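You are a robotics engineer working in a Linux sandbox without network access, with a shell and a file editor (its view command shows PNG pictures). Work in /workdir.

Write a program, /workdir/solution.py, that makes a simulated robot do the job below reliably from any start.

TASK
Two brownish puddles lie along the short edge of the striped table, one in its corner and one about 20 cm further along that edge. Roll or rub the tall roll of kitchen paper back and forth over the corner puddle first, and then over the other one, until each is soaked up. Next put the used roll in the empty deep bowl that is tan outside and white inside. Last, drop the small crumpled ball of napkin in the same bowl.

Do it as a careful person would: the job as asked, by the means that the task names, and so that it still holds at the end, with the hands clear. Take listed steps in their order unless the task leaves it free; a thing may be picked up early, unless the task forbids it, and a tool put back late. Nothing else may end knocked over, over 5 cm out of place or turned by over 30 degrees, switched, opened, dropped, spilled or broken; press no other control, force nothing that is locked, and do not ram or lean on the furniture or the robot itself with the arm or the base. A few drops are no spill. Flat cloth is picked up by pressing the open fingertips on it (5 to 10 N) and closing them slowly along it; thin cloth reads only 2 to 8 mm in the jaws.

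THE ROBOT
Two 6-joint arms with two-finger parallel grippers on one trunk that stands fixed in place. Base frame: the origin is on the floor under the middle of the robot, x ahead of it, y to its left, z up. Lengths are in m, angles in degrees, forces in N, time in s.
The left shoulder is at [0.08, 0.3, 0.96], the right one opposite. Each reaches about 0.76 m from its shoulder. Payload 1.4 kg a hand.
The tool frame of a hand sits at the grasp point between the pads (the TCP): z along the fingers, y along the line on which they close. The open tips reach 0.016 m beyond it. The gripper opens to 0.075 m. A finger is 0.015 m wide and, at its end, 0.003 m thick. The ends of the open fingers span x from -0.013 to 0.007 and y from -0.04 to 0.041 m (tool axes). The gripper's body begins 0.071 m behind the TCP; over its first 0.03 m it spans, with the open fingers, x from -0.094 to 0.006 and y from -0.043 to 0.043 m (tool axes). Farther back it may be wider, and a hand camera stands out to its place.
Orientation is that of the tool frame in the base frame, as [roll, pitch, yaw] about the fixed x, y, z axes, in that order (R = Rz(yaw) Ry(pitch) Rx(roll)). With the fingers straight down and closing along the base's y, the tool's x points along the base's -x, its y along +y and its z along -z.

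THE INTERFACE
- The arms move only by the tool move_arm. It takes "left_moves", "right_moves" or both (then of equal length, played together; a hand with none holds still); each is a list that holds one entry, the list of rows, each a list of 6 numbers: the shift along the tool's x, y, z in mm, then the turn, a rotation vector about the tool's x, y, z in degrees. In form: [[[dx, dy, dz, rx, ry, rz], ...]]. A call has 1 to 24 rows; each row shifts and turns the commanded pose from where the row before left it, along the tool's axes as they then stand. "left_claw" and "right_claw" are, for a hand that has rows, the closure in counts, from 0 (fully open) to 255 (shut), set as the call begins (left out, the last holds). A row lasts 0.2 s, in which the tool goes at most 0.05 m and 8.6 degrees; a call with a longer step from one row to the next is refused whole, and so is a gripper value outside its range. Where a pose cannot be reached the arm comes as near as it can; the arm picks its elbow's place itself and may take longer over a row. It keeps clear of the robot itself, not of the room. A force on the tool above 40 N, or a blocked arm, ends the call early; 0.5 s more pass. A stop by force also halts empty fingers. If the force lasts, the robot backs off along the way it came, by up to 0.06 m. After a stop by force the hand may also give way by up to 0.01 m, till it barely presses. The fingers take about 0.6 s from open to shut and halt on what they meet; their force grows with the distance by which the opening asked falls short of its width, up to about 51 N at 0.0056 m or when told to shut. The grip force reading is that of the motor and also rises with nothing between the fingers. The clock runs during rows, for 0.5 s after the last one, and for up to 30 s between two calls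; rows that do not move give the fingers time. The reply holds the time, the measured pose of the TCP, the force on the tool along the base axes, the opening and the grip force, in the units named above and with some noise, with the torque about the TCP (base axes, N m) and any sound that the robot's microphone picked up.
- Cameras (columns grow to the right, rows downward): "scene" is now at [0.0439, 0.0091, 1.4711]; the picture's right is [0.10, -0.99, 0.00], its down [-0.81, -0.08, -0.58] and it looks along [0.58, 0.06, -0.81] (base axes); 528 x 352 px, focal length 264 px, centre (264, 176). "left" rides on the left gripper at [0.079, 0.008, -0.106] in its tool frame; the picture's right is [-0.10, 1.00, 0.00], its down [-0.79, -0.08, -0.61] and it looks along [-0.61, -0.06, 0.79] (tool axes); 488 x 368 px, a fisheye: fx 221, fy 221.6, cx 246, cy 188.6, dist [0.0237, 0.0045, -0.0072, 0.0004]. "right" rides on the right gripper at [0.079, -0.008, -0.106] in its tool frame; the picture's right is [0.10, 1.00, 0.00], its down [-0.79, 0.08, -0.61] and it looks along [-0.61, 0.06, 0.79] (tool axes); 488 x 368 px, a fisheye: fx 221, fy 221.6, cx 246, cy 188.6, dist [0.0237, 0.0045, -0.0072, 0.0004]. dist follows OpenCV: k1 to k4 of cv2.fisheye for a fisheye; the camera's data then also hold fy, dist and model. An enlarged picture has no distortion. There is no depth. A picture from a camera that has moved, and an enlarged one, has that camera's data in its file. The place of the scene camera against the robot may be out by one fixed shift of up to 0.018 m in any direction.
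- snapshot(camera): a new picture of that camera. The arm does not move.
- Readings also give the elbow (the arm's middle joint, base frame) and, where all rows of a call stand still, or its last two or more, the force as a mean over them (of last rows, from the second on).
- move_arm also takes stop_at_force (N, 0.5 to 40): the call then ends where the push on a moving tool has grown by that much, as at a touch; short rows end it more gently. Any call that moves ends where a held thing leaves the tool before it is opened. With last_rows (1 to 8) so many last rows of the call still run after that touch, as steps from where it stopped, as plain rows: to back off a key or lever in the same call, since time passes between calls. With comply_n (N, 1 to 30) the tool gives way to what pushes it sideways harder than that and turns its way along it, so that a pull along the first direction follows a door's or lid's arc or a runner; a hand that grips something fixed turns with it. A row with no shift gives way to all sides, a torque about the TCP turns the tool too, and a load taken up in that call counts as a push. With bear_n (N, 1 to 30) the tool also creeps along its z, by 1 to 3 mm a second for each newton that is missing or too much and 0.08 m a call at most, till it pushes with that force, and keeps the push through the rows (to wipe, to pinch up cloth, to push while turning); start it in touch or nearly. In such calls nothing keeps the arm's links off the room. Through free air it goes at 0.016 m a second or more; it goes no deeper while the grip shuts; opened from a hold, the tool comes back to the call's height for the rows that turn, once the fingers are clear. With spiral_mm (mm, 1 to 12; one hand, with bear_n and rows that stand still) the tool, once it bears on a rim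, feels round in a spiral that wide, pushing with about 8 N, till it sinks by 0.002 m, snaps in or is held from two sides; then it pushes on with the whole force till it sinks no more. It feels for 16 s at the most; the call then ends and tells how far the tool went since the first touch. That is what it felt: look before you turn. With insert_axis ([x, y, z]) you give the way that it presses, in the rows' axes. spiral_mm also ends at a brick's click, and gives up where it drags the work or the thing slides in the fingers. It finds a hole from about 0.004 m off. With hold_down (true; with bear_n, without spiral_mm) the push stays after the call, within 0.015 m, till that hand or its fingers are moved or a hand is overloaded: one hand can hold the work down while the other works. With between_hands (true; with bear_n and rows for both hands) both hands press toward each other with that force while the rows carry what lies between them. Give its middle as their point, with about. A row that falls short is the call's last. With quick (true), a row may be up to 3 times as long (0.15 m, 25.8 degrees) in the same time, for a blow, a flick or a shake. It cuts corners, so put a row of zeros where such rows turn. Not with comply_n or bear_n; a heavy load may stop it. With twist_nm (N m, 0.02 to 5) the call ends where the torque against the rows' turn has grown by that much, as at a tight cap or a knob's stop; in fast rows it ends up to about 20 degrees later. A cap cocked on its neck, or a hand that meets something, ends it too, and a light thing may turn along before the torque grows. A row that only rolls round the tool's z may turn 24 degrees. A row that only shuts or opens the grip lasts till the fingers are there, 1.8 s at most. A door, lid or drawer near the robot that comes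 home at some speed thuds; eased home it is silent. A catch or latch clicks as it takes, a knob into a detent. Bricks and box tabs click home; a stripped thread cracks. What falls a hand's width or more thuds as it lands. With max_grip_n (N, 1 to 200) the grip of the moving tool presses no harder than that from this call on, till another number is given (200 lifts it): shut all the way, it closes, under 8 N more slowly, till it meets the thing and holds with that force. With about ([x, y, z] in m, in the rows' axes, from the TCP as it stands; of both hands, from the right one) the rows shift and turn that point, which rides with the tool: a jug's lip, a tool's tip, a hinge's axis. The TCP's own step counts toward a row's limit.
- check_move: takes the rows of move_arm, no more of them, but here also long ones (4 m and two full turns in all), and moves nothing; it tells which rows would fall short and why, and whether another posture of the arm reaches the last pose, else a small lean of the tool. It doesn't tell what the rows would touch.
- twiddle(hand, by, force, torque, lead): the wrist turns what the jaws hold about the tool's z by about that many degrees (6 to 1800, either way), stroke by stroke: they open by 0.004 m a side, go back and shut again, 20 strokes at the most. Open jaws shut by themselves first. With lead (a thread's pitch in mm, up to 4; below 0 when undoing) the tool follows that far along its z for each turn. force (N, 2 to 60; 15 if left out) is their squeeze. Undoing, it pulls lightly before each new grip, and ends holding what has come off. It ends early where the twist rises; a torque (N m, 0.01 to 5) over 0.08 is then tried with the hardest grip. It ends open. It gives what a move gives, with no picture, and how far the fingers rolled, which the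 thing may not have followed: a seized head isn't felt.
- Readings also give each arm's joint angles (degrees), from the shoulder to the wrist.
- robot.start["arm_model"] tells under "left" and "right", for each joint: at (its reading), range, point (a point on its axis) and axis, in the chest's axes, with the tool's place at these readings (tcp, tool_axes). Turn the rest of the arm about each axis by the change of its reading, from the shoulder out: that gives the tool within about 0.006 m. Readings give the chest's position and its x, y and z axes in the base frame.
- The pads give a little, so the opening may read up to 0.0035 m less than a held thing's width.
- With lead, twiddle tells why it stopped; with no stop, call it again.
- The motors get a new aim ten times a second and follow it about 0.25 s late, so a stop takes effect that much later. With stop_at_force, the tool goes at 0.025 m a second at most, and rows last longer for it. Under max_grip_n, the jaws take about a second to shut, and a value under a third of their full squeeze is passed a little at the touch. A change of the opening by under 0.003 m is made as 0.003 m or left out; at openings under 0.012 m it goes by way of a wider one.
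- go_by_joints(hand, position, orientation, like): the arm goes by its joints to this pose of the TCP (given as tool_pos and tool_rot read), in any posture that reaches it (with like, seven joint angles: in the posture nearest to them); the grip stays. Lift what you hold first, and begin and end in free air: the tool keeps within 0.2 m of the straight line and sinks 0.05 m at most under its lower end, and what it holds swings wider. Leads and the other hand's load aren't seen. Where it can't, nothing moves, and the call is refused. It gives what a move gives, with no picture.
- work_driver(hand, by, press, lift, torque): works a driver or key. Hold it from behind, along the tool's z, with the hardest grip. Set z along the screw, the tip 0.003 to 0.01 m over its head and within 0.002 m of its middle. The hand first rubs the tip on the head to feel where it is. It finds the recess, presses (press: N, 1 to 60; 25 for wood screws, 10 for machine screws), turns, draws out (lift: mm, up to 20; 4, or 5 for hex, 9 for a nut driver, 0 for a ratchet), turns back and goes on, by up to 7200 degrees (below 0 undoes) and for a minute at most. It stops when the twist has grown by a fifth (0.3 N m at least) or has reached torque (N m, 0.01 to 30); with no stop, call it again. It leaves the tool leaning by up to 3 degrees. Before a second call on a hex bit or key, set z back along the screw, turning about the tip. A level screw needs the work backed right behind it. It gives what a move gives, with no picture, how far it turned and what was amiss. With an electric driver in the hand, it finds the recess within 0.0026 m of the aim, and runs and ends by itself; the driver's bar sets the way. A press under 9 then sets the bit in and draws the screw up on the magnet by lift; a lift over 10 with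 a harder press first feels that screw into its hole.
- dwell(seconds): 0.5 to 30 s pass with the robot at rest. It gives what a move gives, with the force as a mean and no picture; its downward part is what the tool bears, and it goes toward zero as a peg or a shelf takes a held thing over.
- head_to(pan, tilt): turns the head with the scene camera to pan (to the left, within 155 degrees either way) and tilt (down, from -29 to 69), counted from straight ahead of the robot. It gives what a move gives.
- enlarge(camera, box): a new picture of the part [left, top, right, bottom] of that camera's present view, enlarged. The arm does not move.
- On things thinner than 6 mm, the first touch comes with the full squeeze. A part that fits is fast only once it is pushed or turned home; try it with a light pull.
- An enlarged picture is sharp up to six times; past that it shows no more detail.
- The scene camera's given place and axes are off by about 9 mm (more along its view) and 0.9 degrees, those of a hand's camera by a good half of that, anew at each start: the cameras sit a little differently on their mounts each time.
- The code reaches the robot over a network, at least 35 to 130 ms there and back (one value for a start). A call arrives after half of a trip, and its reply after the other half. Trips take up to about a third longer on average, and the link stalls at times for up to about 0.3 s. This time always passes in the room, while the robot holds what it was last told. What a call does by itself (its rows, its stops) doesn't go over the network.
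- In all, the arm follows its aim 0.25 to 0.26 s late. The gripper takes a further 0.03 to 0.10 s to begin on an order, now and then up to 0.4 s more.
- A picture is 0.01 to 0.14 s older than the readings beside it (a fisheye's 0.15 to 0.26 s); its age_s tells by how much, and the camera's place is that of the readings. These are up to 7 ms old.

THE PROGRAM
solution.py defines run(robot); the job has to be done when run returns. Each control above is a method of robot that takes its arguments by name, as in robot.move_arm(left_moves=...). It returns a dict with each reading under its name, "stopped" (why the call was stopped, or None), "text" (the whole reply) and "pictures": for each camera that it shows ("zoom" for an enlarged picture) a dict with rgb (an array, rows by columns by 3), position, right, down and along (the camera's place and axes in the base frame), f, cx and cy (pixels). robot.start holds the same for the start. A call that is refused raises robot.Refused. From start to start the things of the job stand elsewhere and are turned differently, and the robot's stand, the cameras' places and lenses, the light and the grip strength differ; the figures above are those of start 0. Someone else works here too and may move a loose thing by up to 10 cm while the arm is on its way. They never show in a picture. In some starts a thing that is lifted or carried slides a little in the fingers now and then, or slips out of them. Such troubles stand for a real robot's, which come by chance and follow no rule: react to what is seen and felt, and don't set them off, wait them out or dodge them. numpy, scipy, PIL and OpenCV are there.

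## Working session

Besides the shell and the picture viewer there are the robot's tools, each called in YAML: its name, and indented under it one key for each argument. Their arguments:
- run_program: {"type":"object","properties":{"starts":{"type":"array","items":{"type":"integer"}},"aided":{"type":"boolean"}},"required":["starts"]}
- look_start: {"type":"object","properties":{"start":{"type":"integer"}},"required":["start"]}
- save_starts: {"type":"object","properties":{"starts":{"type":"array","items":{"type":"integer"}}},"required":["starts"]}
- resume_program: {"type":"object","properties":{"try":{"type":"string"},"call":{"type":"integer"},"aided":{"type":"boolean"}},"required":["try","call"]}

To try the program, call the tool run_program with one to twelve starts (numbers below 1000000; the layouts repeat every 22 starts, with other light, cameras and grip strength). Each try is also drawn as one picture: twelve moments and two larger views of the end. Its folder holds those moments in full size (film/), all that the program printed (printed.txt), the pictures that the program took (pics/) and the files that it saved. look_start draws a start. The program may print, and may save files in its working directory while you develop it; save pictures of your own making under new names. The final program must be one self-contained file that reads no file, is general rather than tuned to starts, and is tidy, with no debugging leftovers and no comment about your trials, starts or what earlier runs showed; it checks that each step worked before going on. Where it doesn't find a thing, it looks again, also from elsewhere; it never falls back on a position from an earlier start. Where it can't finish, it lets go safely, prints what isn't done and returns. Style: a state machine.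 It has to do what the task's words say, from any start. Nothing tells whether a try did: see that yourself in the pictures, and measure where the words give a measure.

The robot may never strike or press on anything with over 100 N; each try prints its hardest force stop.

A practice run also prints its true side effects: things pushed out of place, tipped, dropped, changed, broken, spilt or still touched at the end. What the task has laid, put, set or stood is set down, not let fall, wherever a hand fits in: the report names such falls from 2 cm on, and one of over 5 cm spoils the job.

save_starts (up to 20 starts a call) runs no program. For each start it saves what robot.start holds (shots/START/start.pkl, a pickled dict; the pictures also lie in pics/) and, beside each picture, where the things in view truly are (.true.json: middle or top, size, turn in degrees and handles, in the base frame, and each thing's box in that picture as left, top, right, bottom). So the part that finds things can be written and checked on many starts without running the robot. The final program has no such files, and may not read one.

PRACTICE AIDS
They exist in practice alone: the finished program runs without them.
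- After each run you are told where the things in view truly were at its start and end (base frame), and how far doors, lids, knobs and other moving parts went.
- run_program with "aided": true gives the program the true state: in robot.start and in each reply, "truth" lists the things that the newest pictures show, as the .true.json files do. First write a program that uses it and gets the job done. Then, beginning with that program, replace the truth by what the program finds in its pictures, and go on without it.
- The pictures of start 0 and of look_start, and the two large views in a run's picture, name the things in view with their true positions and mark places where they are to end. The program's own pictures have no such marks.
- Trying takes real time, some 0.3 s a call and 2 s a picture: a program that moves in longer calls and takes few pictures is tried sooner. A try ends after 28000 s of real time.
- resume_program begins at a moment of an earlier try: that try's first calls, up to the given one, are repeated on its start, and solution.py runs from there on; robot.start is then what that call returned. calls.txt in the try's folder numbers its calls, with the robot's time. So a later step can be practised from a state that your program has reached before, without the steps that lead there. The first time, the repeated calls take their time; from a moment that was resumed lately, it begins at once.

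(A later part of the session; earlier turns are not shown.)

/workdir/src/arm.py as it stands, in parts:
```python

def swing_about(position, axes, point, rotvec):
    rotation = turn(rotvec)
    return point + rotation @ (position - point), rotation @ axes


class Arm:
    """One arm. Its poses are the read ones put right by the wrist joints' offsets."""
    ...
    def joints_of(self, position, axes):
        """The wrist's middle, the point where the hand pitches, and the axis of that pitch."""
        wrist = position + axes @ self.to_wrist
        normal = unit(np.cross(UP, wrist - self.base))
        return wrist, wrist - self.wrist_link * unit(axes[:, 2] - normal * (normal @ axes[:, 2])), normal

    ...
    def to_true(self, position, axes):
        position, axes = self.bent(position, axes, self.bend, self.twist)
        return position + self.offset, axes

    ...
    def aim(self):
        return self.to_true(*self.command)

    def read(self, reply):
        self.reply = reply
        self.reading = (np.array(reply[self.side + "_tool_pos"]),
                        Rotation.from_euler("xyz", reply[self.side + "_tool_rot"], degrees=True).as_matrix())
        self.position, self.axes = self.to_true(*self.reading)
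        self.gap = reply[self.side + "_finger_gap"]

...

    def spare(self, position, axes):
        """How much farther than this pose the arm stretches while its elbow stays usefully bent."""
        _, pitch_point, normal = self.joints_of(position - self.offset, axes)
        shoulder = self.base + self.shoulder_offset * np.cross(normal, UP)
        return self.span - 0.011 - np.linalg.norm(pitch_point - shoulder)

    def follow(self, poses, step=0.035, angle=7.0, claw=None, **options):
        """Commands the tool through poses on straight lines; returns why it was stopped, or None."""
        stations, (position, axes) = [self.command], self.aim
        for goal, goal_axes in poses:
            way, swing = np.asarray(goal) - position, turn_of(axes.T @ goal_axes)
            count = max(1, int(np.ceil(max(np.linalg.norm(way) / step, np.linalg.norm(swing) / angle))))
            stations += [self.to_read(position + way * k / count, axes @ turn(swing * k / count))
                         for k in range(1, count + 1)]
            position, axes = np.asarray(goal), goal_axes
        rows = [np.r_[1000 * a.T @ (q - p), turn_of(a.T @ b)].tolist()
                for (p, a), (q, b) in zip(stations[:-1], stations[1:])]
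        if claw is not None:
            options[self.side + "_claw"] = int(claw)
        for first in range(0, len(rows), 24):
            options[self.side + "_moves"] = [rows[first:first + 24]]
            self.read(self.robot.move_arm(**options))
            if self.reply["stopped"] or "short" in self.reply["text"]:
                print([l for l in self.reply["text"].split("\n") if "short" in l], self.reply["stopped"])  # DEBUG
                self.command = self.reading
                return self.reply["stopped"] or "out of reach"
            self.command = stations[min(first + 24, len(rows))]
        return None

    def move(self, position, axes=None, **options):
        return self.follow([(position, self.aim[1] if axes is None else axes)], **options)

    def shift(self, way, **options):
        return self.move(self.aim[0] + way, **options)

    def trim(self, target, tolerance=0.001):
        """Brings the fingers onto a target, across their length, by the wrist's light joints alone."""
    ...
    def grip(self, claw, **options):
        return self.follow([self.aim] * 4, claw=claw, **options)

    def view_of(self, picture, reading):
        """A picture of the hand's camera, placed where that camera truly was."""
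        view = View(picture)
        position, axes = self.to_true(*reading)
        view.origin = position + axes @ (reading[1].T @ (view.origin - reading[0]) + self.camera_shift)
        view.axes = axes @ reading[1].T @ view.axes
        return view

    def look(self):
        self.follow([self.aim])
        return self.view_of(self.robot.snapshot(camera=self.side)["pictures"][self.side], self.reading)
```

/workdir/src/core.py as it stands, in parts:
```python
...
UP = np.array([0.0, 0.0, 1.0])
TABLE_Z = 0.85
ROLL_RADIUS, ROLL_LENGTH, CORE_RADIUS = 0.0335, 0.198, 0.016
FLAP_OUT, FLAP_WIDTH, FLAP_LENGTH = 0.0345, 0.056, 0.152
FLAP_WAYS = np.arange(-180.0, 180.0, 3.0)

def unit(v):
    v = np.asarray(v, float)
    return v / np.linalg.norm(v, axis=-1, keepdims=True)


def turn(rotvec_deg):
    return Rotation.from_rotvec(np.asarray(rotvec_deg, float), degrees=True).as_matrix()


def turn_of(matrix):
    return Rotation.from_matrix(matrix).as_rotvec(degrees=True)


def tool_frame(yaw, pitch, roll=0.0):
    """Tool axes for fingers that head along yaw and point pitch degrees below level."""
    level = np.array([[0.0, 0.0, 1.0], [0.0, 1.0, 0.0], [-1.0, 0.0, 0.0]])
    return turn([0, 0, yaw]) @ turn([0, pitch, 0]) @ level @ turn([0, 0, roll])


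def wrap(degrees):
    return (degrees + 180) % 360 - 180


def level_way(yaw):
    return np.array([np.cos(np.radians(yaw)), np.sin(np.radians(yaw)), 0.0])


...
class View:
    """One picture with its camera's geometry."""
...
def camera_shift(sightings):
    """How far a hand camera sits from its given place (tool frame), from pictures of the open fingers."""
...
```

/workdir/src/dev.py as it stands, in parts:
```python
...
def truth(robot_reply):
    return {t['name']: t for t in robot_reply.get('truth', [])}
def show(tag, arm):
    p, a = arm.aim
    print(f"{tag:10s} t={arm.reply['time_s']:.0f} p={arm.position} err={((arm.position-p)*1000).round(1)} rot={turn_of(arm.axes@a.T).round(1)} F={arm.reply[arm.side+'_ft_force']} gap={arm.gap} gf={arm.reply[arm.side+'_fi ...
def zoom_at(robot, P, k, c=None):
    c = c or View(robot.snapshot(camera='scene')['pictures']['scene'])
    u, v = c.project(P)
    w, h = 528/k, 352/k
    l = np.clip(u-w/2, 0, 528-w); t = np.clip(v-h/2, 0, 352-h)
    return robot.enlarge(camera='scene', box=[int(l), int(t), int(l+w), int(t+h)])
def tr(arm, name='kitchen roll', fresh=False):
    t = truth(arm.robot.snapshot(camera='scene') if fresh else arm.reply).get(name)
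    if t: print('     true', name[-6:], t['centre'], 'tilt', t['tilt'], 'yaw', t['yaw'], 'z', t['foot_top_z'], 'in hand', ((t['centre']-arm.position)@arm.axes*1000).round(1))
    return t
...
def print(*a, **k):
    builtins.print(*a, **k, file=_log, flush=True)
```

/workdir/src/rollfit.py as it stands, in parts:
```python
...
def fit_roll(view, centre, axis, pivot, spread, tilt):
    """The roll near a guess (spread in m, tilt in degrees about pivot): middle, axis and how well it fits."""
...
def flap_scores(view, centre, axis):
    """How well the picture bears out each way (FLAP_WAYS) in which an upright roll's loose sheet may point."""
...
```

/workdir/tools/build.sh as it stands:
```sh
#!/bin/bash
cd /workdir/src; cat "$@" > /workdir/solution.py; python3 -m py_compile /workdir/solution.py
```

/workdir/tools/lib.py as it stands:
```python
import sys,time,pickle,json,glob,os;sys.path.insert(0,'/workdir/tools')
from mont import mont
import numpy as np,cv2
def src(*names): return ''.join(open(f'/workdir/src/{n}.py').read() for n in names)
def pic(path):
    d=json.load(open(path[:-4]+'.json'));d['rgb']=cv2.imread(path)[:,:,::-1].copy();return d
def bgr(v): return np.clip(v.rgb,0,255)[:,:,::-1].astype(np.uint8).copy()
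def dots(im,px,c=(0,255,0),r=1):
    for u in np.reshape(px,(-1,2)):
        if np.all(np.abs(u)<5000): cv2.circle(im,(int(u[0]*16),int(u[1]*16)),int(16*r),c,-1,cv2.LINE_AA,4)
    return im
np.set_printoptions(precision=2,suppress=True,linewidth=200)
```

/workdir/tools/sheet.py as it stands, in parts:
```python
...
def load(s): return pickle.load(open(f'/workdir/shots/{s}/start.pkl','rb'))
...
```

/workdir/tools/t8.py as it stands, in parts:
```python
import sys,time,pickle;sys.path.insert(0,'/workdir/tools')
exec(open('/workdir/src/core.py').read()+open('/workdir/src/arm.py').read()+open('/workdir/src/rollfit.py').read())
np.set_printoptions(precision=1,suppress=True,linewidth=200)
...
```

View /workdir/view/m.png

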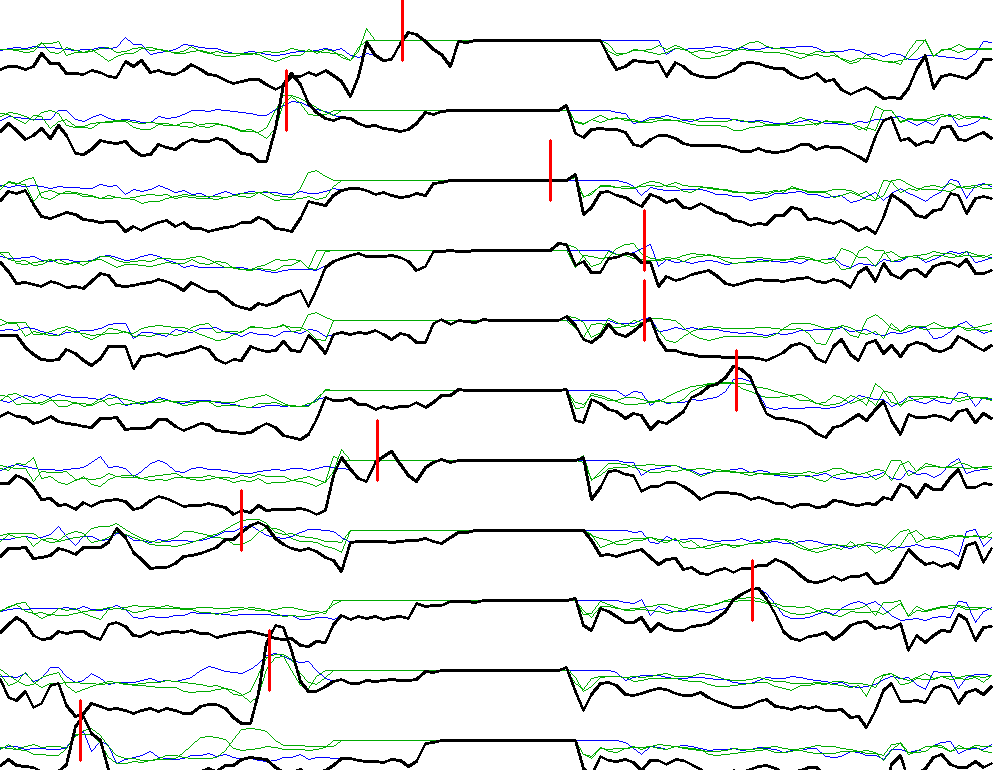

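```bash
cd /workdir; python3 - <<'E'
s=open('src/arm.py').read()
a=s.index('    def spare(');b=s.index('    def follow(')
s=s[:a]+'''    def spare(self, position, axes):
        """How much farther than this pose the arm stretches with its elbow usefully bent; below 0: out of reach."""
        _, pitch_point, normal = self.joints_of(position - self.offset, axes)
        shoulder = self.base + self.shoulder_offset * np.cross(normal, UP)
        stretch = np.linalg.norm(pitch_point - shoulder)
        if abs(normal @ axes[:, 2]) > 0.975 or stretch < 0.11:
            return -1.0
        return self.span - 0.011 - stretch

    def hull(self, position, axes):
        """Balls that cover the hand and the wrist: middles and radii."""
        pitch_point = self.joints_of(position - self.offset, axes)[1] + self.offset
        return np.vstack([position + HAND_BALLS[:, :3] @ axes.T, pitch_point]), np.r_[HAND_BALLS[:, 3], 0.045]

'''+s[b:]
s=s.replace('''

def swing_about(''','''

HAND_BALLS = np.array([[83, 0, -112, 23], [42, 0, -125, 18], [-44, 0, -105, 52], [-44, 0, -166, 45],
                       [-8, 44, -45, 16], [-8, -44, -45, 16], [-45, 38, -52, 20], [-45, -38, -52, 20],
                       [-2, 39, 8, 9], [-2, -39, 8, 9], [-5, 41, -15, 12], [-5, -41, -15, 12]]) / 1000


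def swing_about(''',1)
s=s.replace('''    def shift(self''','''    def turn_to(self, axes, **options):
        return self.move(self.aim[0], axes, **options)

    def shift(self''') if False else s
open('src/arm.py','w').write(s)
s=open('src/core.py').read()
s=s.replace("FLAP_WAYS =","BOWL_RADIUS, BOWL_FOOT_RADIUS, BOWL_HEIGHT = 0.099, 0.068, 0.13\nNAPKIN_RADIUS = 0.022\nFLAP_WAYS =")
open('src/core.py','w').write(s)
E
cat > src/hands.py <<'E'


WORK_PITCH = 36


def bowl_distance(points, bowl):
    """How far points lie from the bowl's wall."""
    local = np.stack([np.linalg.norm(points[..., :2] - bowl[:2], axis=-1) - BOWL_FOOT_RADIUS,
                      points[..., 2] - TABLE_Z], -1)
    wall = np.array([BOWL_RADIUS - BOWL_FOOT_RADIUS, BOWL_HEIGHT])
    return np.linalg.norm(local - np.clip(local @ wall / (wall @ wall), 0, 1)[..., None] * wall, axis=-1)


def rod_distance(points, centre, axis):
    """How far points lie from a roll's body."""
    along = (points - centre) @ axis
    aside = np.linalg.norm(points - centre - along[..., None] * axis, axis=-1) - ROLL_RADIUS
    beyond = np.abs(along) - ROLL_LENGTH / 2
    return np.hypot(np.maximum(aside, 0), np.maximum(beyond, 0)) + np.minimum(np.maximum(aside, beyond), 0)


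def flap_leaves_room(angle, front=True):
    """Whether the fingers pass a loose sheet that points this many degrees from the way they come."""
    return (np.abs(wrap(angle - 25)) <= 47) | (front & (np.abs(wrap(angle - 180)) <= 15))


class Hold:
    """How the roll sits in the hand."""

    def __init__(self, arm, centre, axis, fit_for_work):
        self.centre, self.axis = (centre - arm.position) @ arm.axes, axis @ arm.axes
        self.fit_for_work = fit_for_work

    def roll(self, position, axes):
        return position + axes @ self.centre, axes @ self.axis

    def pose(self, foot, yaw, lean=0.0):
        """The hand's pose that puts the roll's foot there, its top leaning back by lean degrees."""
        left = unit(np.array([0.0, 1.0, 0.0]) - self.axis * self.axis[1])
        axes = turn([0, 0, yaw]) @ turn([0, -lean, 0]) @ np.array([np.cross(left, self.axis), left, self.axis])
        return foot - axes @ (self.centre - self.axis * ROLL_LENGTH / 2), axes


class Handling:
    """The left arm's moves among the things on the table."""

    def __init__(self, robot):
        self.robot, self.arm = robot, Arm(robot, "left")
        self.bowl = self.napkin = self.roll = self.hold = None
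        self.sightings = []

    def clearance(self, position, axes, spare_roll=True):
        """The least room between the hand, with the roll if it holds it, and the things around."""
        middles, radii = self.arm.hull(position, axes)
        room = [middles[:, 2] - radii - TABLE_Z + 0.015]
        if self.hold:
            centre, axis = self.hold.roll(position, axes)
            middles = np.vstack([middles, centre + np.outer(np.linspace(-0.085, 0.085, 7), axis)])
            radii = np.r_[radii, [ROLL_RADIUS + 0.003] * 7]
        elif self.roll is not None and spare_roll:
            room.append(rod_distance(middles, *self.roll) - radii)
        room.append(bowl_distance(middles, self.bowl) - radii)
        if self.napkin is not None:
            room.append(np.linalg.norm(middles - self.napkin, axis=1) - radii - NAPKIN_RADIUS)
        return np.concatenate(room).min()

    def path_room(self, poses):
        room = 1.0
        for (a, a_axes), (b, b_axes) in zip(poses[:-1], poses[1:]):
            swing = turn_of(a_axes.T @ b_axes)
            for share in np.linspace(0, 1, 2 + int(np.linalg.norm(b - a) / 0.02 + np.linalg.norm(swing) / 8))[1:]:
                pose = a + share * (b - a), a_axes @ turn(share * swing)
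                room = min(room, self.clearance(*pose), 0.03 + 10 * self.arm.spare(*pose))
        return room

    def travel(self, position, axes, step=0.03):
        """Goes to a pose by the plainest way that keeps clear of things."""
        start, goal = self.arm.aim, (position, axes)

        def drawn(pose, back, up):
            return pose[0] - back * level_way(self.arm.heading(pose[0])) + up * UP, pose[1]

        wanted = min(0.025, self.clearance(*start), self.clearance(*goal)) - 0.002
        ways = [[goal]] + [[drawn(start, back, up), drawn(goal, back, up), goal]
                           for back, up in ((0, 0.04), (0.05, 0.02), (0.04, 0.08), (0.12, 0.05), (0.08, 0.15))]
        rooms = []
        for way in ways:
            rooms.append(self.path_room([start] + way))
            if rooms[-1] >= wanted:
                break
        return self.arm.follow(ways[int(np.argmax(rooms))], step=step)

    def calibrate(self, centre, axis):
        """Finds the wrist's offsets from sightings of the roll, which stands upright on the table."""
        arm = self.arm
        self.sightings.append((arm.reading, (centre - arm.position) @ arm.axes, axis @ arm.axes))

        def misses(offsets):
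            arm.calibrate(*offsets)
            found = []
            for reading, centre, axis in self.sightings:
                position, axes = arm.to_true(*reading)
                height = (position + axes @ centre)[2] - TABLE_Z - ROLL_LENGTH / 2
                found += [height / 0.002, *np.degrees(axes[:2] @ axis) / 1.5]
            return found

        arm.calibrate(*least_squares(misses, [arm.bend, arm.twist], loss="soft_l1").x)
        return arm.position + arm.axes @ self.sightings[-1][1]

    def study_roll(self):
        """Looks at the standing roll from two places; returns the evidence on its loose sheet, or None."""
        arm, evidence = self.arm, 0
        for distance, height, pitch, aside in ((0.15, 0.07, 35, 0), (0.11, 0.06, 27, 0)):
            centre = self.roll[0]
            yaw = arm.heading(centre) + aside
            distance = min(distance, np.linalg.norm((centre - arm.base)[:2]) - 0.28)
            place = centre - distance * level_way(yaw) + height * UP
            while arm.spare(place, tool_frame(yaw, pitch)) < 0.005:
                place = place - 0.005 * level_way(yaw)
            self.travel(place, tool_frame(yaw, pitch))
            view = arm.look()
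            spread, tilt = (0.008, 2) if self.sightings else (0.02, 4)
            centre, axis, quality = fit_roll(view, centre, UP, arm.position, spread, tilt)
            print('  study', centre, np.degrees(axis[:2]), round(quality, 2))  # DEBUG
            if quality < 0.2:
                return None
            evidence = evidence + flap_scores(view, centre, axis)
            self.roll = self.calibrate(centre, axis), UP
        return evidence

    def grip_point(self, top, yaw, pitch, deep):
        lowest = 0.007 * np.cos(np.radians(pitch)) + 0.010 * np.sin(np.radians(pitch))
        return top - 0.004 * level_way(yaw) - UP * (0.043 if deep else 0.0135 - lowest)

    def plan_grip(self, flaps):
        """The best way to take the standing roll: yaw, pitch and whether the fingers go down beside it."""
        top = self.roll[0] + UP * ROLL_LENGTH / 2
        heading, plans = self.arm.heading(top), []
        for aside in range(-45, 46, 5):
            yaw = heading + aside
            for deep in (True, False):
                if deep and not flap_leaves_room(flaps - yaw).all():
                    continue
                for pitch in range(WORK_PITCH if deep else 10, -17, -2):
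                    point, axes = self.grip_point(top, yaw, pitch, deep), tool_frame(yaw, pitch)
                    poses = [(point - back * level_way(yaw), axes) for back in (0, 0.035, 0.07)]
                    room = min(self.clearance(*pose, spare_roll=False) for pose in poses)
                    spare = min(self.arm.spare(*pose) for pose in poses)
                    if spare > 0.002 and room > 0.012 or not deep and pitch == -16:
                        behind = flap_leaves_room(flaps - yaw, front=False).all()
                        off_middle = np.abs(wrap(flaps - yaw - (25 if behind else 180))).max() if deep else 0
                        merit = (100 * deep + 30 * (deep and behind) + pitch - 0.25 * abs(aside) - 0.3 * off_middle
                                 + 3000 * min(spare, 0) + 3000 * min(room - 0.012, 0))
                        plans.append((merit, yaw, pitch, deep))
                        break
        return max(plans)[1:]

    def grasp_standing_roll(self, yaw, pitch, deep):
        """Slides the open fingers round the roll under the hand camera's eye; False if the roll isn't there."""
        arm, ahead, axes = self.arm, level_way(yaw), tool_frame(yaw, pitch)
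        half = UP * ROLL_LENGTH / 2
        top = self.roll[0] + half
        self.travel(self.grip_point(top, yaw, pitch, deep) - 0.085 * ahead, axes)
        for back in (0.07, 0.055):
            place = self.grip_point(top, yaw, pitch, deep) - back * ahead
            arm.move(place, axes, step=0.01)
            arm.trim(place)
            centre, axis, quality = fit_roll(arm.look(), top - half, UP, top, 0.004, 1.0)
            top = centre + axis * ROLL_LENGTH / 2
            print('  near', top, np.degrees(axis[:2]), round(quality, 2))  # DEBUG
            if quality < 0.2:
                return False
        point = self.grip_point(top, yaw, pitch, deep)
        for back in (0.055, 0.028, 0.014, 0.0):
            if back < 0.05:
                arm.shift(ahead * ((point - arm.position) @ ahead - back), step=0.008)
            arm.trim(point - back * ahead)
        tr(arm)  # DEBUG
        arm.grip(255)
        show('shut', arm); tr(arm)  # DEBUG
        self.roll = top - half, UP
        return 0.035 < arm.gap < 0.07

    def held_pose(self, place, height, aside=0.0, lean=0.0):
        return self.hold.pose(np.r_[place[:2], TABLE_Z + height], self.arm.heading(place) + aside, lean)

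    def lift_roll(self, height):
        """Raises the held roll, drawing it in where the arm is too stretched to go straight up."""
        arm = self.arm
        position, axes = arm.aim
        centre, axis = self.hold.roll(arm.position, arm.axes)
        rise = TABLE_Z + height - (centre - axis * ROLL_LENGTH / 2)[2]
        goal = arm.position + rise * UP
        while arm.spare(goal, axes) < 0.008 and np.linalg.norm(goal[:2] - position[:2]) < 0.12:
            goal = goal - 0.004 * level_way(arm.heading(goal))
        arm.move(goal, step=0.012)

    def touch_down(self, deepest):
        """Lowers the hand till what it holds bears on something; returns whether it did."""
        arm, stalled = self.arm, 0
        for _ in range(int(deepest / 0.004)):
            before = arm.position[2]
            arm.shift(-0.004 * UP)
            stalled = stalled + 1 if before - arm.position[2] < 0.0018 else 0
            if stalled == 2:
                return True
        return False

    def stand_roll(self, place, aside):
        """Stands the held roll on the table and draws the fingers off it."""
        arm = self.arm
        self.lift_roll(0.075)
        self.travel(*self.held_pose(place, 0.07, aside), step=0.02)
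        arm.move(*self.held_pose(place, 0.025, aside), step=0.01)
        touched = self.touch_down(0.06)
        show('touched', arm); tr(arm)  # DEBUG
        arm.shift(0.003 * UP)
        centre, _ = self.hold.roll(arm.position, arm.axes)
        self.let_go()
        self.roll = np.r_[centre[:2], TABLE_Z + ROLL_LENGTH / 2], UP
        arm.shift(-0.075 * unit(arm.axes[:, 2] * [1, 1, 0]), step=0.01)
        tr(arm)  # DEBUG
        return touched

    def let_go(self):
        self.arm.grip(0)
        self.hold = None
E
cat > src/exp7.py <<'E'
def get_working_grip(robot):
    T = truth(robot.start); job = Handling(robot); arm = job.arm
    arm.camera_shift = camera_shift([(arm.view_of(robot.start['pictures']['left'], arm.reading), arm.position, arm.axes)])
    job.roll = np.array(T['kitchen roll']['centre']), UP; job.bowl = np.array(T['enamel bowl']['centre'])
    job.napkin = np.array(T['crumpled napkin']['centre'])
    arm.move([0.36, 0.3, 1.05], tool_frame(0, 55))
    robot.head_to(pan=8, tilt=48)
    P = job.bowl[:2]+[-0.065, 0.37]
    for k in range(4):
        ev = job.study_roll()
        v = View(zoom_at(robot, job.roll[0], 4)['pictures']['zoom'])
        c, ax, q = fit_roll(v, job.roll[0], UP, job.roll[0], 0.015, 0.7); ev = ev+flap_scores(v, c, ax)*(q > 0.25)
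        flaps = FLAP_WAYS[ev > ev.max()-1.5]
        t = tr(arm, fresh=True)
        yaw, pitch, deep = job.plan_grip(flaps)
        print('flaps', flaps, round(ev.max(), 1), 'true', wrap(t['yaw']-47), 'plan', round(yaw), pitch, deep, 'alpha', round(wrap(t['yaw']-47-yaw)), 'cal', round(arm.bend, 1), round(arm.twist, 1))
        ok = job.grasp_standing_roll(yaw, pitch, deep)
        good = deep and pitch >= WORK_PITCH-6 and flap_leaves_room(flaps-yaw, False).all()
        job.hold = Hold(arm, *job.roll, good)
        if good: break
        need = wrap(25-(FLAP_WAYS[np.argmax(ev)]-yaw))
        job.stand_roll(P, np.clip(need, -50, 50))
    return job, P
def run(robot):
    job, P = get_working_grip(robot); arm = job.arm
    job.lift_roll(0.07); tr(arm)
    job.travel(*job.held_pose(P, 0.07)); tr(arm)
    pickle.dump((arm.bend, arm.twist, arm.camera_shift, arm.command, job.hold.centre, job.hold.axis, arm.home, job.bowl), open('state.pkl', 'wb'))
E
tools/build.sh core.py arm.py rollfit.py dev.py hands.py exp7.py; python3 - <<'E'
import sys;sys.path.insert(0,'/workdir/tools')
from lib import *
exec(src('core','arm','rollfit','hands'))
from kin import truth
for s in range(22):
    class R: start=pickle.load(open(f'/workdir/shots/{s}/start.pkl','rb'))
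    T=truth(s);j=Handling(R);j.roll=np.array(T['kitchen roll']['centre']),UP;j.bowl=np.array(T['enamel bowl']['centre']);j.napkin=np.array(T['crumpled napkin']['centre'])
    t=time.time();y,p,d=j.plan_grip(np.array([T['kitchen roll']['yaw']-47]));print(s,round(y-j.arm.heading(j.roll[0])),p,d,round(wrap(T['kitchen roll']['yaw']-47-y)),round(time.time()-t,1),end=' | ')
E
```

```text
0 -25 36 True -6 0.0 | 1 -40 12 True -20 0.0 | 2 5 24 True 27 0.1 | 3 40 36 True 29 0.0 | 4 40 36 True 29 0.0 | 5 40 36 True 61 0.0 | 6 -10 18 True -21 0.1 | 7 0 10 False -83 0.0 | 8 45 36 True 60 0.0 | 9 0 2 False -68 0.1 | 10 0 -2 False -138 0.1 | 11 15 -10 True 67 0.2 | 12 -10 26 True 173 0.0 | 13 -15 32 True -20 0.0 | 14 0 10 False -85 0.0 | 15 0 32 True -178 0.0 | 16 5 34 True 68 0.0 | 17 -5 16 True 12 0.2 | 18 20 12 True 70 0.1 | 19 5 0 True 57 0.3 | 20 0 10 False -92 0.0 | 21 0 8 True 168 0.2 | 
```

run_program:
  starts: [10,11,12,18]
  aided: true

```text
start 10: the program crashed; ended at 102 s after 97 calls; force stops 0; side effects: kitchen roll on the floor; kitchen roll was dropped, not set down; picture: runs/015_start10/film.png
truly, at the start (base frame, m): kitchen roll middle [0.793, 0.126, 0.949], turned -104.0 degrees; enamel bowl middle [0.59, -0.13, 0.915], turned -90.0 degrees; crumpled napkin middle [0.758, -0.059, 0.87], turned 177.0 degrees; dough crate middle [0.675, -0.395, 0.896], turned -86.0 degrees; dough crate lid middle [0.675, -0.395, 0.945], turned -86.0 degrees; striped cloth middle [0.678, -0.39, 0.946], its own corners [[0.447, -0.237, 0.933], [0.483, -0.57, 0.925], [0.893, -0.539, 0.928], [0.864, -0.223, 0.908]], 92% lying open
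truly, at the end (base frame, m): kitchen roll middle [0.207, 0.285, 0.031], turned 19.0 degrees; enamel bowl middle [0.59, -0.13, 0.915], turned -90.0 degrees; crumpled napkin middle [0.758, -0.059, 0.87], turned 177.0 degrees; dough crate middle [0.675, -0.395, 0.896], turned -86.0 degrees; dough crate lid middle [0.675, -0.395, 0.945], turned -86.0 degrees; striped cloth middle [0.678, -0.39, 0.946], its own corners [[0.447, -0.237, 0.933], [0.483, -0.57, 0.925], [0.893, -0.539, 0.928], [0.864, -0.223, 0.908]], 92% lying open
truly, parts that move: red storage box latch turns from 0 (shut) to 80 (open) degrees: -0 at the start, -0 to -0 on the way, -0 at the end; red storage box lid turns from 0 (shut) to 110 (open) degrees: -0 at the start, -0 to -0 on the way, -0 at the end
Traceback (most recent call last):
  File "solution.py", line 717, in run
    job, P = get_working_grip(robot); arm = job.arm
             ~~~~~~~~~~~~~~~~^^^^^^^
  File "solution.py", line 704, in get_working_grip
    c, ax, q = fit_roll(v, job.roll[0], UP, job.roll[0], 0.015, 0.7); ev = ev+flap_scores(v, c, ax)*(q > 0.25)
                                                                           ~~^~~~~~~~~~~~~~~~~~~~~~~~~~~~~~~~~
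TypeError: unsupported operand type(s) for +: 'NoneType' and 'float'

start 11: the program ran to its end; ended at 73 s after 69 calls; force stops 0; side effects: kitchen roll is still touched; picture: runs/015_start11/film.png
truly, at the start (base frame, m): kitchen roll middle [0.795, 0.103, 0.949], turned 114.0 degrees; enamel bowl middle [0.59, -0.23, 0.915], turned -90.0 degrees; crumpled napkin middle [0.76, -0.161, 0.87], turned -115.0 degrees; dough crate middle [0.675, -0.495, 0.896], turned -86.0 degrees; dough crate lid middle [0.675, -0.495, 0.945], turned -86.0 degrees; striped cloth middle [0.678, -0.49, 0.946], its own corners [[0.447, -0.337, 0.933], [0.483, -0.67, 0.925], [0.893, -0.639, 0.928], [0.864, -0.323, 0.908]], 92% lying open
truly, at the end (base frame, m): kitchen roll middle [0.517, 0.14, 1.008], turned 49.0 degrees; enamel bowl middle [0.59, -0.23, 0.915], turned -90.0 degrees; crumpled napkin middle [0.76, -0.161, 0.87], turned -115.0 degrees; dough crate middle [0.675, -0.495, 0.896], turned -86.0 degrees; dough crate lid middle [0.675, -0.495, 0.945], turned -86.0 degrees; striped cloth middle [0.678, -0.49, 0.946], its own corners [[0.447, -0.337, 0.933], [0.483, -0.67, 0.925], [0.893, -0.639, 0.928], [0.864, -0.323, 0.908]], 92% lying open
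truly, parts that move: red storage box latch turns from 0 (shut) to 80 (open) degrees: -0 at the start, -0 to -0 on the way, -0 at the end; red storage box lid turns from 0 (shut) to 110 (open) degrees: -0 at the start, -0 to -0 on the way, -0 at the end

start 12: the program ran to its end; ended at 88 s after 91 calls; force stops 0; side effects: kitchen roll is still touched; picture: runs/015_start12/film.png
truly, at the start (base frame, m): kitchen roll middle [0.727, 0.164, 0.949], turned -162.0 degrees; enamel bowl middle [0.59, -0.23, 0.915], turned -90.0 degrees; crumpled napkin middle [0.752, -0.033, 0.87], turned 48.0 degrees; dough crate middle [0.675, -0.495, 0.896], turned -86.0 degrees; dough crate lid middle [0.675, -0.495, 0.945], turned -86.0 degrees; striped cloth middle [0.678, -0.49, 0.946], its own corners [[0.447, -0.337, 0.933], [0.483, -0.67, 0.925], [0.893, -0.639, 0.928], [0.864, -0.323, 0.908]], 92% lying open
truly, at the end (base frame, m): kitchen roll middle [0.518, 0.143, 1.015], turned -162.0 degrees; enamel bowl middle [0.59, -0.23, 0.915], turned -90.0 degrees; crumpled napkin middle [0.752, -0.033, 0.87], turned 48.0 degrees; dough crate middle [0.675, -0.495, 0.896], turned -86.0 degrees; dough crate lid middle [0.675, -0.495, 0.945], turned -86.0 degrees; striped cloth middle [0.678, -0.49, 0.946], its own corners [[0.447, -0.337, 0.933], [0.483, -0.67, 0.925], [0.893, -0.639, 0.928], [0.864, -0.323, 0.908]], 92% lying open
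truly, parts that move: red storage box latch turns from 0 (shut) to 80 (open) degrees: -0 at the start, -0 to -0 on the way, -0 at the end; red storage box lid turns from 0 (shut) to 110 (open) degrees: -0 at the start, -0 to -0 on the way, -0 at the end

start 18: the program ran to its end; ended at 78 s after 77 calls; force stops 0; side effects: kitchen roll is still touched; picture: runs/015_start18/film.png
truly, at the start (base frame, m): kitchen roll middle [0.707, -0.007, 0.949], turned 112.0 degrees; enamel bowl middle [0.54, -0.23, 0.915], turned -90.0 degrees; crumpled napkin middle [0.685, -0.12, 0.87], turned -133.0 degrees; dough crate middle [0.625, -0.495, 0.896], turned -86.0 degrees; dough crate lid middle [0.625, -0.495, 0.945], turned -86.0 degrees; striped cloth middle [0.628, -0.49, 0.946], its own corners [[0.397, -0.337, 0.933], [0.433, -0.67, 0.925], [0.843, -0.639, 0.928], [0.814, -0.323, 0.907]], 92% lying open
truly, at the end (base frame, m): kitchen roll middle [0.47, 0.139, 1.013], turned 71.0 degrees; enamel bowl middle [0.54, -0.23, 0.915], turned -90.0 degrees; crumpled napkin middle [0.685, -0.12, 0.87], turned -133.0 degrees; dough crate middle [0.625, -0.495, 0.896], turned -86.0 degrees; dough crate lid middle [0.625, -0.495, 0.945], turned -86.0 degrees; striped cloth middle [0.628, -0.49, 0.946], its own corners [[0.397, -0.337, 0.933], [0.433, -0.67, 0.925], [0.843, -0.639, 0.928], [0.814, -0.323, 0.907]], 92% lying open
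truly, parts that move: red storage box latch turns from 0 (shut) to 80 (open) degrees: -0 at the start, -0 to -0 on the way, -0 at the end; red storage box lid turns from 0 (shut) to 110 (open) degrees: -0 at the start, -0 to -0 on the way, -0 at the end
```

```bash
cd /workdir; cat > tools/lg.sh <<'E'
#!/bin/bash
# lg.sh RUN [grep -v pattern]
for d in /workdir/runs/$1_start*; do echo "== ${d##*_start}"; cut -c1-170 $d/log.txt | sed 's/ rot=\[[^]]*\]//; s/ F=\[[^]]*\]//; s/n roll //; s/  */ /g' | grep -vE "${2:-^$}"; done
E
chmod +x tools/lg.sh; tools/lg.sh 015 "study|near"
```

```text
== 10
 true [0.793, 0.126, 0.949] tilt 0 yaw -104.0 z [0.85, 1.048] in hand [ 7.9 -0.9 132.6]
flaps [-153. -150.] 5.7 true -151.0 plan -13 -4 False alpha -138 cal -0.4 2.4
 true [0.793, 0.126, 0.949] tilt 0 yaw -104.0 z [0.85, 1.048] in hand [93.4 0.1 -4.3]
shut t=29 p=[0.793 0.125 1.044] err=[-1.3 0.5 9.5] gap=0.0535 gf=51.2 
 true [0.793, 0.126, 0.949] tilt 0 yaw -104.0 z [0.85, 1.048] in hand [94.7 0.7 -4.5]
touched t=43 p=[0.522 0.238 1.04 ] err=[-0.3 0.6 8.2] gap=0.0532 gf=51.7 
 true [0.527, 0.243, 0.95] tilt 1 yaw -47.0 z [0.85, 1.05] in hand [89.9 1. 2.1]
 true [0.529, 0.244, 0.949] tilt 0 yaw -47.0 z [0.85, 1.048] in hand [91.7 3.8 78.9]
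 true [0.529, 0.244, 0.949] tilt 0 yaw -47.0 z [0.85, 1.048] in hand [ 5.1 -3.2 126.7]
flaps [-93.] 11.1 true -94.0 plan -6 10 False alpha -88 cal -0.6 2.1
 true [0.53, 0.243, 0.949] tilt 0 yaw -44.0 z [0.85, 1.048] in hand [90.7 0.1 22.5]
shut t=81 p=[0.524 0.243 1.043] err=[-2. -0.3 -0.5] gap=0.0527 gf=49.9 
 true [0.531, 0.243, 0.949] tilt 0 yaw -43.0 z [0.85, 1.048] in hand [91. 0.4 23. ]
touched t=93 p=[0.522 0.236 1.044] err=[ 0.2 -0.2 7.8] gap=0.0527 gf=49.7 
 true [0.531, 0.243, 0.949] tilt 1 yaw 6.0 z [0.85, 1.049] in hand [91.9 -0.2 26.9]
 true [0.503, 0.215, 0.953] tilt 22 yaw 4.0 z [0.844, 1.063] in hand [74.8 -1.3 59.6]
== 11
 true [0.795, 0.103, 0.949] tilt 0 yaw 114.0 z [0.85, 1.048] in hand [ 2.5 -3. 126.6]
flaps [24.] 1.9 true 67.0 plan -15 -16 False alpha 82 cal -0.9 -2.5
 true [0.795, 0.103, 0.949] tilt 0 yaw 114.0 z [0.85, 1.048] in hand [ 83.2 -0.2 -19.3]
shut t=28 p=[0.793 0.104 1.035] err=[-0.8 1.1 8. ] gap=0.0528 gf=58.2 
 true [0.796, 0.105, 0.949] tilt 1 yaw 113.0 z [0.85, 1.049] in hand [ 83.7 1.8 -19. ]
touched t=42 p=[0.524 0.141 1.032] err=[ 1. -0.7 4.7] gap=0.0528 gf=58.7 
 true [0.526, 0.138, 0.949] tilt 1 yaw 95.0 z [0.85, 1.049] in hand [ 81.6 -1.6 -17.8]
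 true [0.528, 0.139, 0.949] tilt 0 yaw 95.0 z [0.85, 1.048] in hand [95.5 -0.5 56.8]
 true [0.528, 0.139, 0.949] tilt 0 yaw 95.0 z [0.85, 1.048] in hand [ 8.5 -1.4 122.8]
flaps [45. 48. 51.] 4.8 true 48.0 plan 21 36 True alpha 27 cal -1.2 -2.4
 true [0.528, 0.139, 0.949] tilt 0 yaw 95.0 z [0.85, 1.048] in hand [46.8 -1.8 33.9]
shut t=69 p=[0.528 0.141 1.008] err=[0.5 0.7 3.9] gap=0.0494 gf=58.9 
 true [0.526, 0.139, 0.949] tilt 0 yaw 89.0 z [0.85, 1.049] in hand [49.5 -1.2 32.4]
 true [0.523, 0.14, 1.016] tilt 0 yaw 89.0 z [0.917, 1.115] in hand [49.9 -1.5 31.6]
 true [0.517, 0.14, 1.008] tilt 2 yaw 49.0 z [0.908, 1.108] in hand [48.9 -2. 32.6]
== 12
 true [0.727, 0.164, 0.949] tilt 0 yaw -162.0 z [0.85, 1.048] in hand [ 10.8 -2.4 128. ]
flaps [30.] 2.8 true 151.0 plan -1 26 True alpha 152 cal -0.5 1.0
 true [0.728, 0.165, 0.949] tilt 0 yaw -164.0 z [0.85, 1.048] in hand [50.6 1.3 25.4]
shut t=38 p=[0.728 0.162 1.006] err=[ 0.3 -1.9 3.6] gap=0.051 gf=49.2 
 true [0.727, 0.165, 0.95] tilt 3 yaw -161.0 z [0.849, 1.052] in hand [50.9 2.6 24.3]
touched t=50 p=[0.522 0.142 1.003] err=[-0.3 1.1 5.7] gap=0.0507 gf=46.8 
 true [0.522, 0.144, 0.95] tilt 2 yaw 179.0 z [0.849, 1.051] in hand [48.2 2.4 23.3]
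 true [0.517, 0.152, 0.949] tilt 0 yaw -165.0 z [0.85, 1.048] in hand [19.9 7.8 78.6]
 true [0.517, 0.152, 0.949] tilt 0 yaw -165.0 z [0.85, 1.048] in hand [ 7.4 0.9 124.4]
flaps [-21. -15. -6. 6. 9. 12. 15. 18. 21. 24.] 1.0 true 148.0 plan -22 36 True alpha 170 cal -0.6 1.0
 true [0.517, 0.152, 0.949] tilt 0 yaw -165.0 z [0.85, 1.048] in hand [42.7 0. 36.2]
shut t=85 p=[0.513 0.154 1.006] err=[-2.5 0.9 2.1] gap=0.053 gf=50.5 
 true [0.517, 0.153, 0.949] tilt 0 yaw -166.0 z [0.85, 1.048] in hand [44.4 1.1 36.5]
 true [0.513, 0.154, 1.011] tilt 2 yaw -166.0 z [0.911, 1.111] in hand [44.4 0.6 36.4]
 true [0.518, 0.143, 1.015] tilt 1 yaw -162.0 z [0.915, 1.115] in hand [44.9 1.1 36. ]
== 18
 true [0.707, -0.007, 0.949] tilt 0 yaw 112.0 z [0.85, 1.048] in hand [ 10. 2.3 129.6]
flaps [-33. -30. -27. -24. -21. -18. -15. -12. -9. -6. -3. 0. 3. 6. 9. 12. 15. 63. 66. 69.] 0.6 true 65.0 plan -26 10 False alpha 91 cal 0.8 2.3
 true [0.707, -0.007, 0.949] tilt 0 yaw 112.0 z [0.85, 1.048] in hand [92. -2.5 20.3]
shut t=33 p=[ 0.707 -0.004 1.043] err=[-1.7 0.4 6.8] gap=0.0534 gf=49.7 
 true [0.706, -0.009, 0.949] tilt 0 yaw 112.0 z [0.85, 1.048] in hand [92.3 -5.2 19.8]
touched t=46 p=[0.47 0.142 1.042] err=[-1.8 -0.7 5. ] gap=0.0534 gf=50.6 
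 true [0.47, 0.139, 0.949] tilt 0 yaw 100.0 z [0.85, 1.048] in hand [91. -2. 19.9]
 true [0.47, 0.138, 0.949] tilt 0 yaw 100.0 z [0.85, 1.048] in hand [80.5 -5.3 90. ]
 true [0.47, 0.138, 0.949] tilt 0 yaw 100.0 z [0.85, 1.048] in hand [ 9.3 4.5 122.5]
flaps [18. 45. 48. 51. 54.] 1.7 true 53.0 plan 8 36 True alpha 45 cal 0.8 2.5
 true [0.47, 0.138, 0.949] tilt 0 yaw 100.0 z [0.85, 1.048] in hand [42.9 1.2 33.2]
shut t=75 p=[0.47 0.136 1.004] err=[-2.6 0.8 -0.3] gap=0.0542 gf=46.0 
 true [0.472, 0.137, 0.949] tilt 1 yaw 100.0 z [0.85, 1.049] in hand [43.1 0.8 33.6]
 true [0.469, 0.138, 1.015] tilt 1 yaw 99.0 z [0.915, 1.115] in hand [43.3 0.9 33.4]
 true [0.47, 0.139, 1.013] tilt 3 yaw 71.0 z [0.912, 1.113] in hand [44. -0.9 34.3]
```

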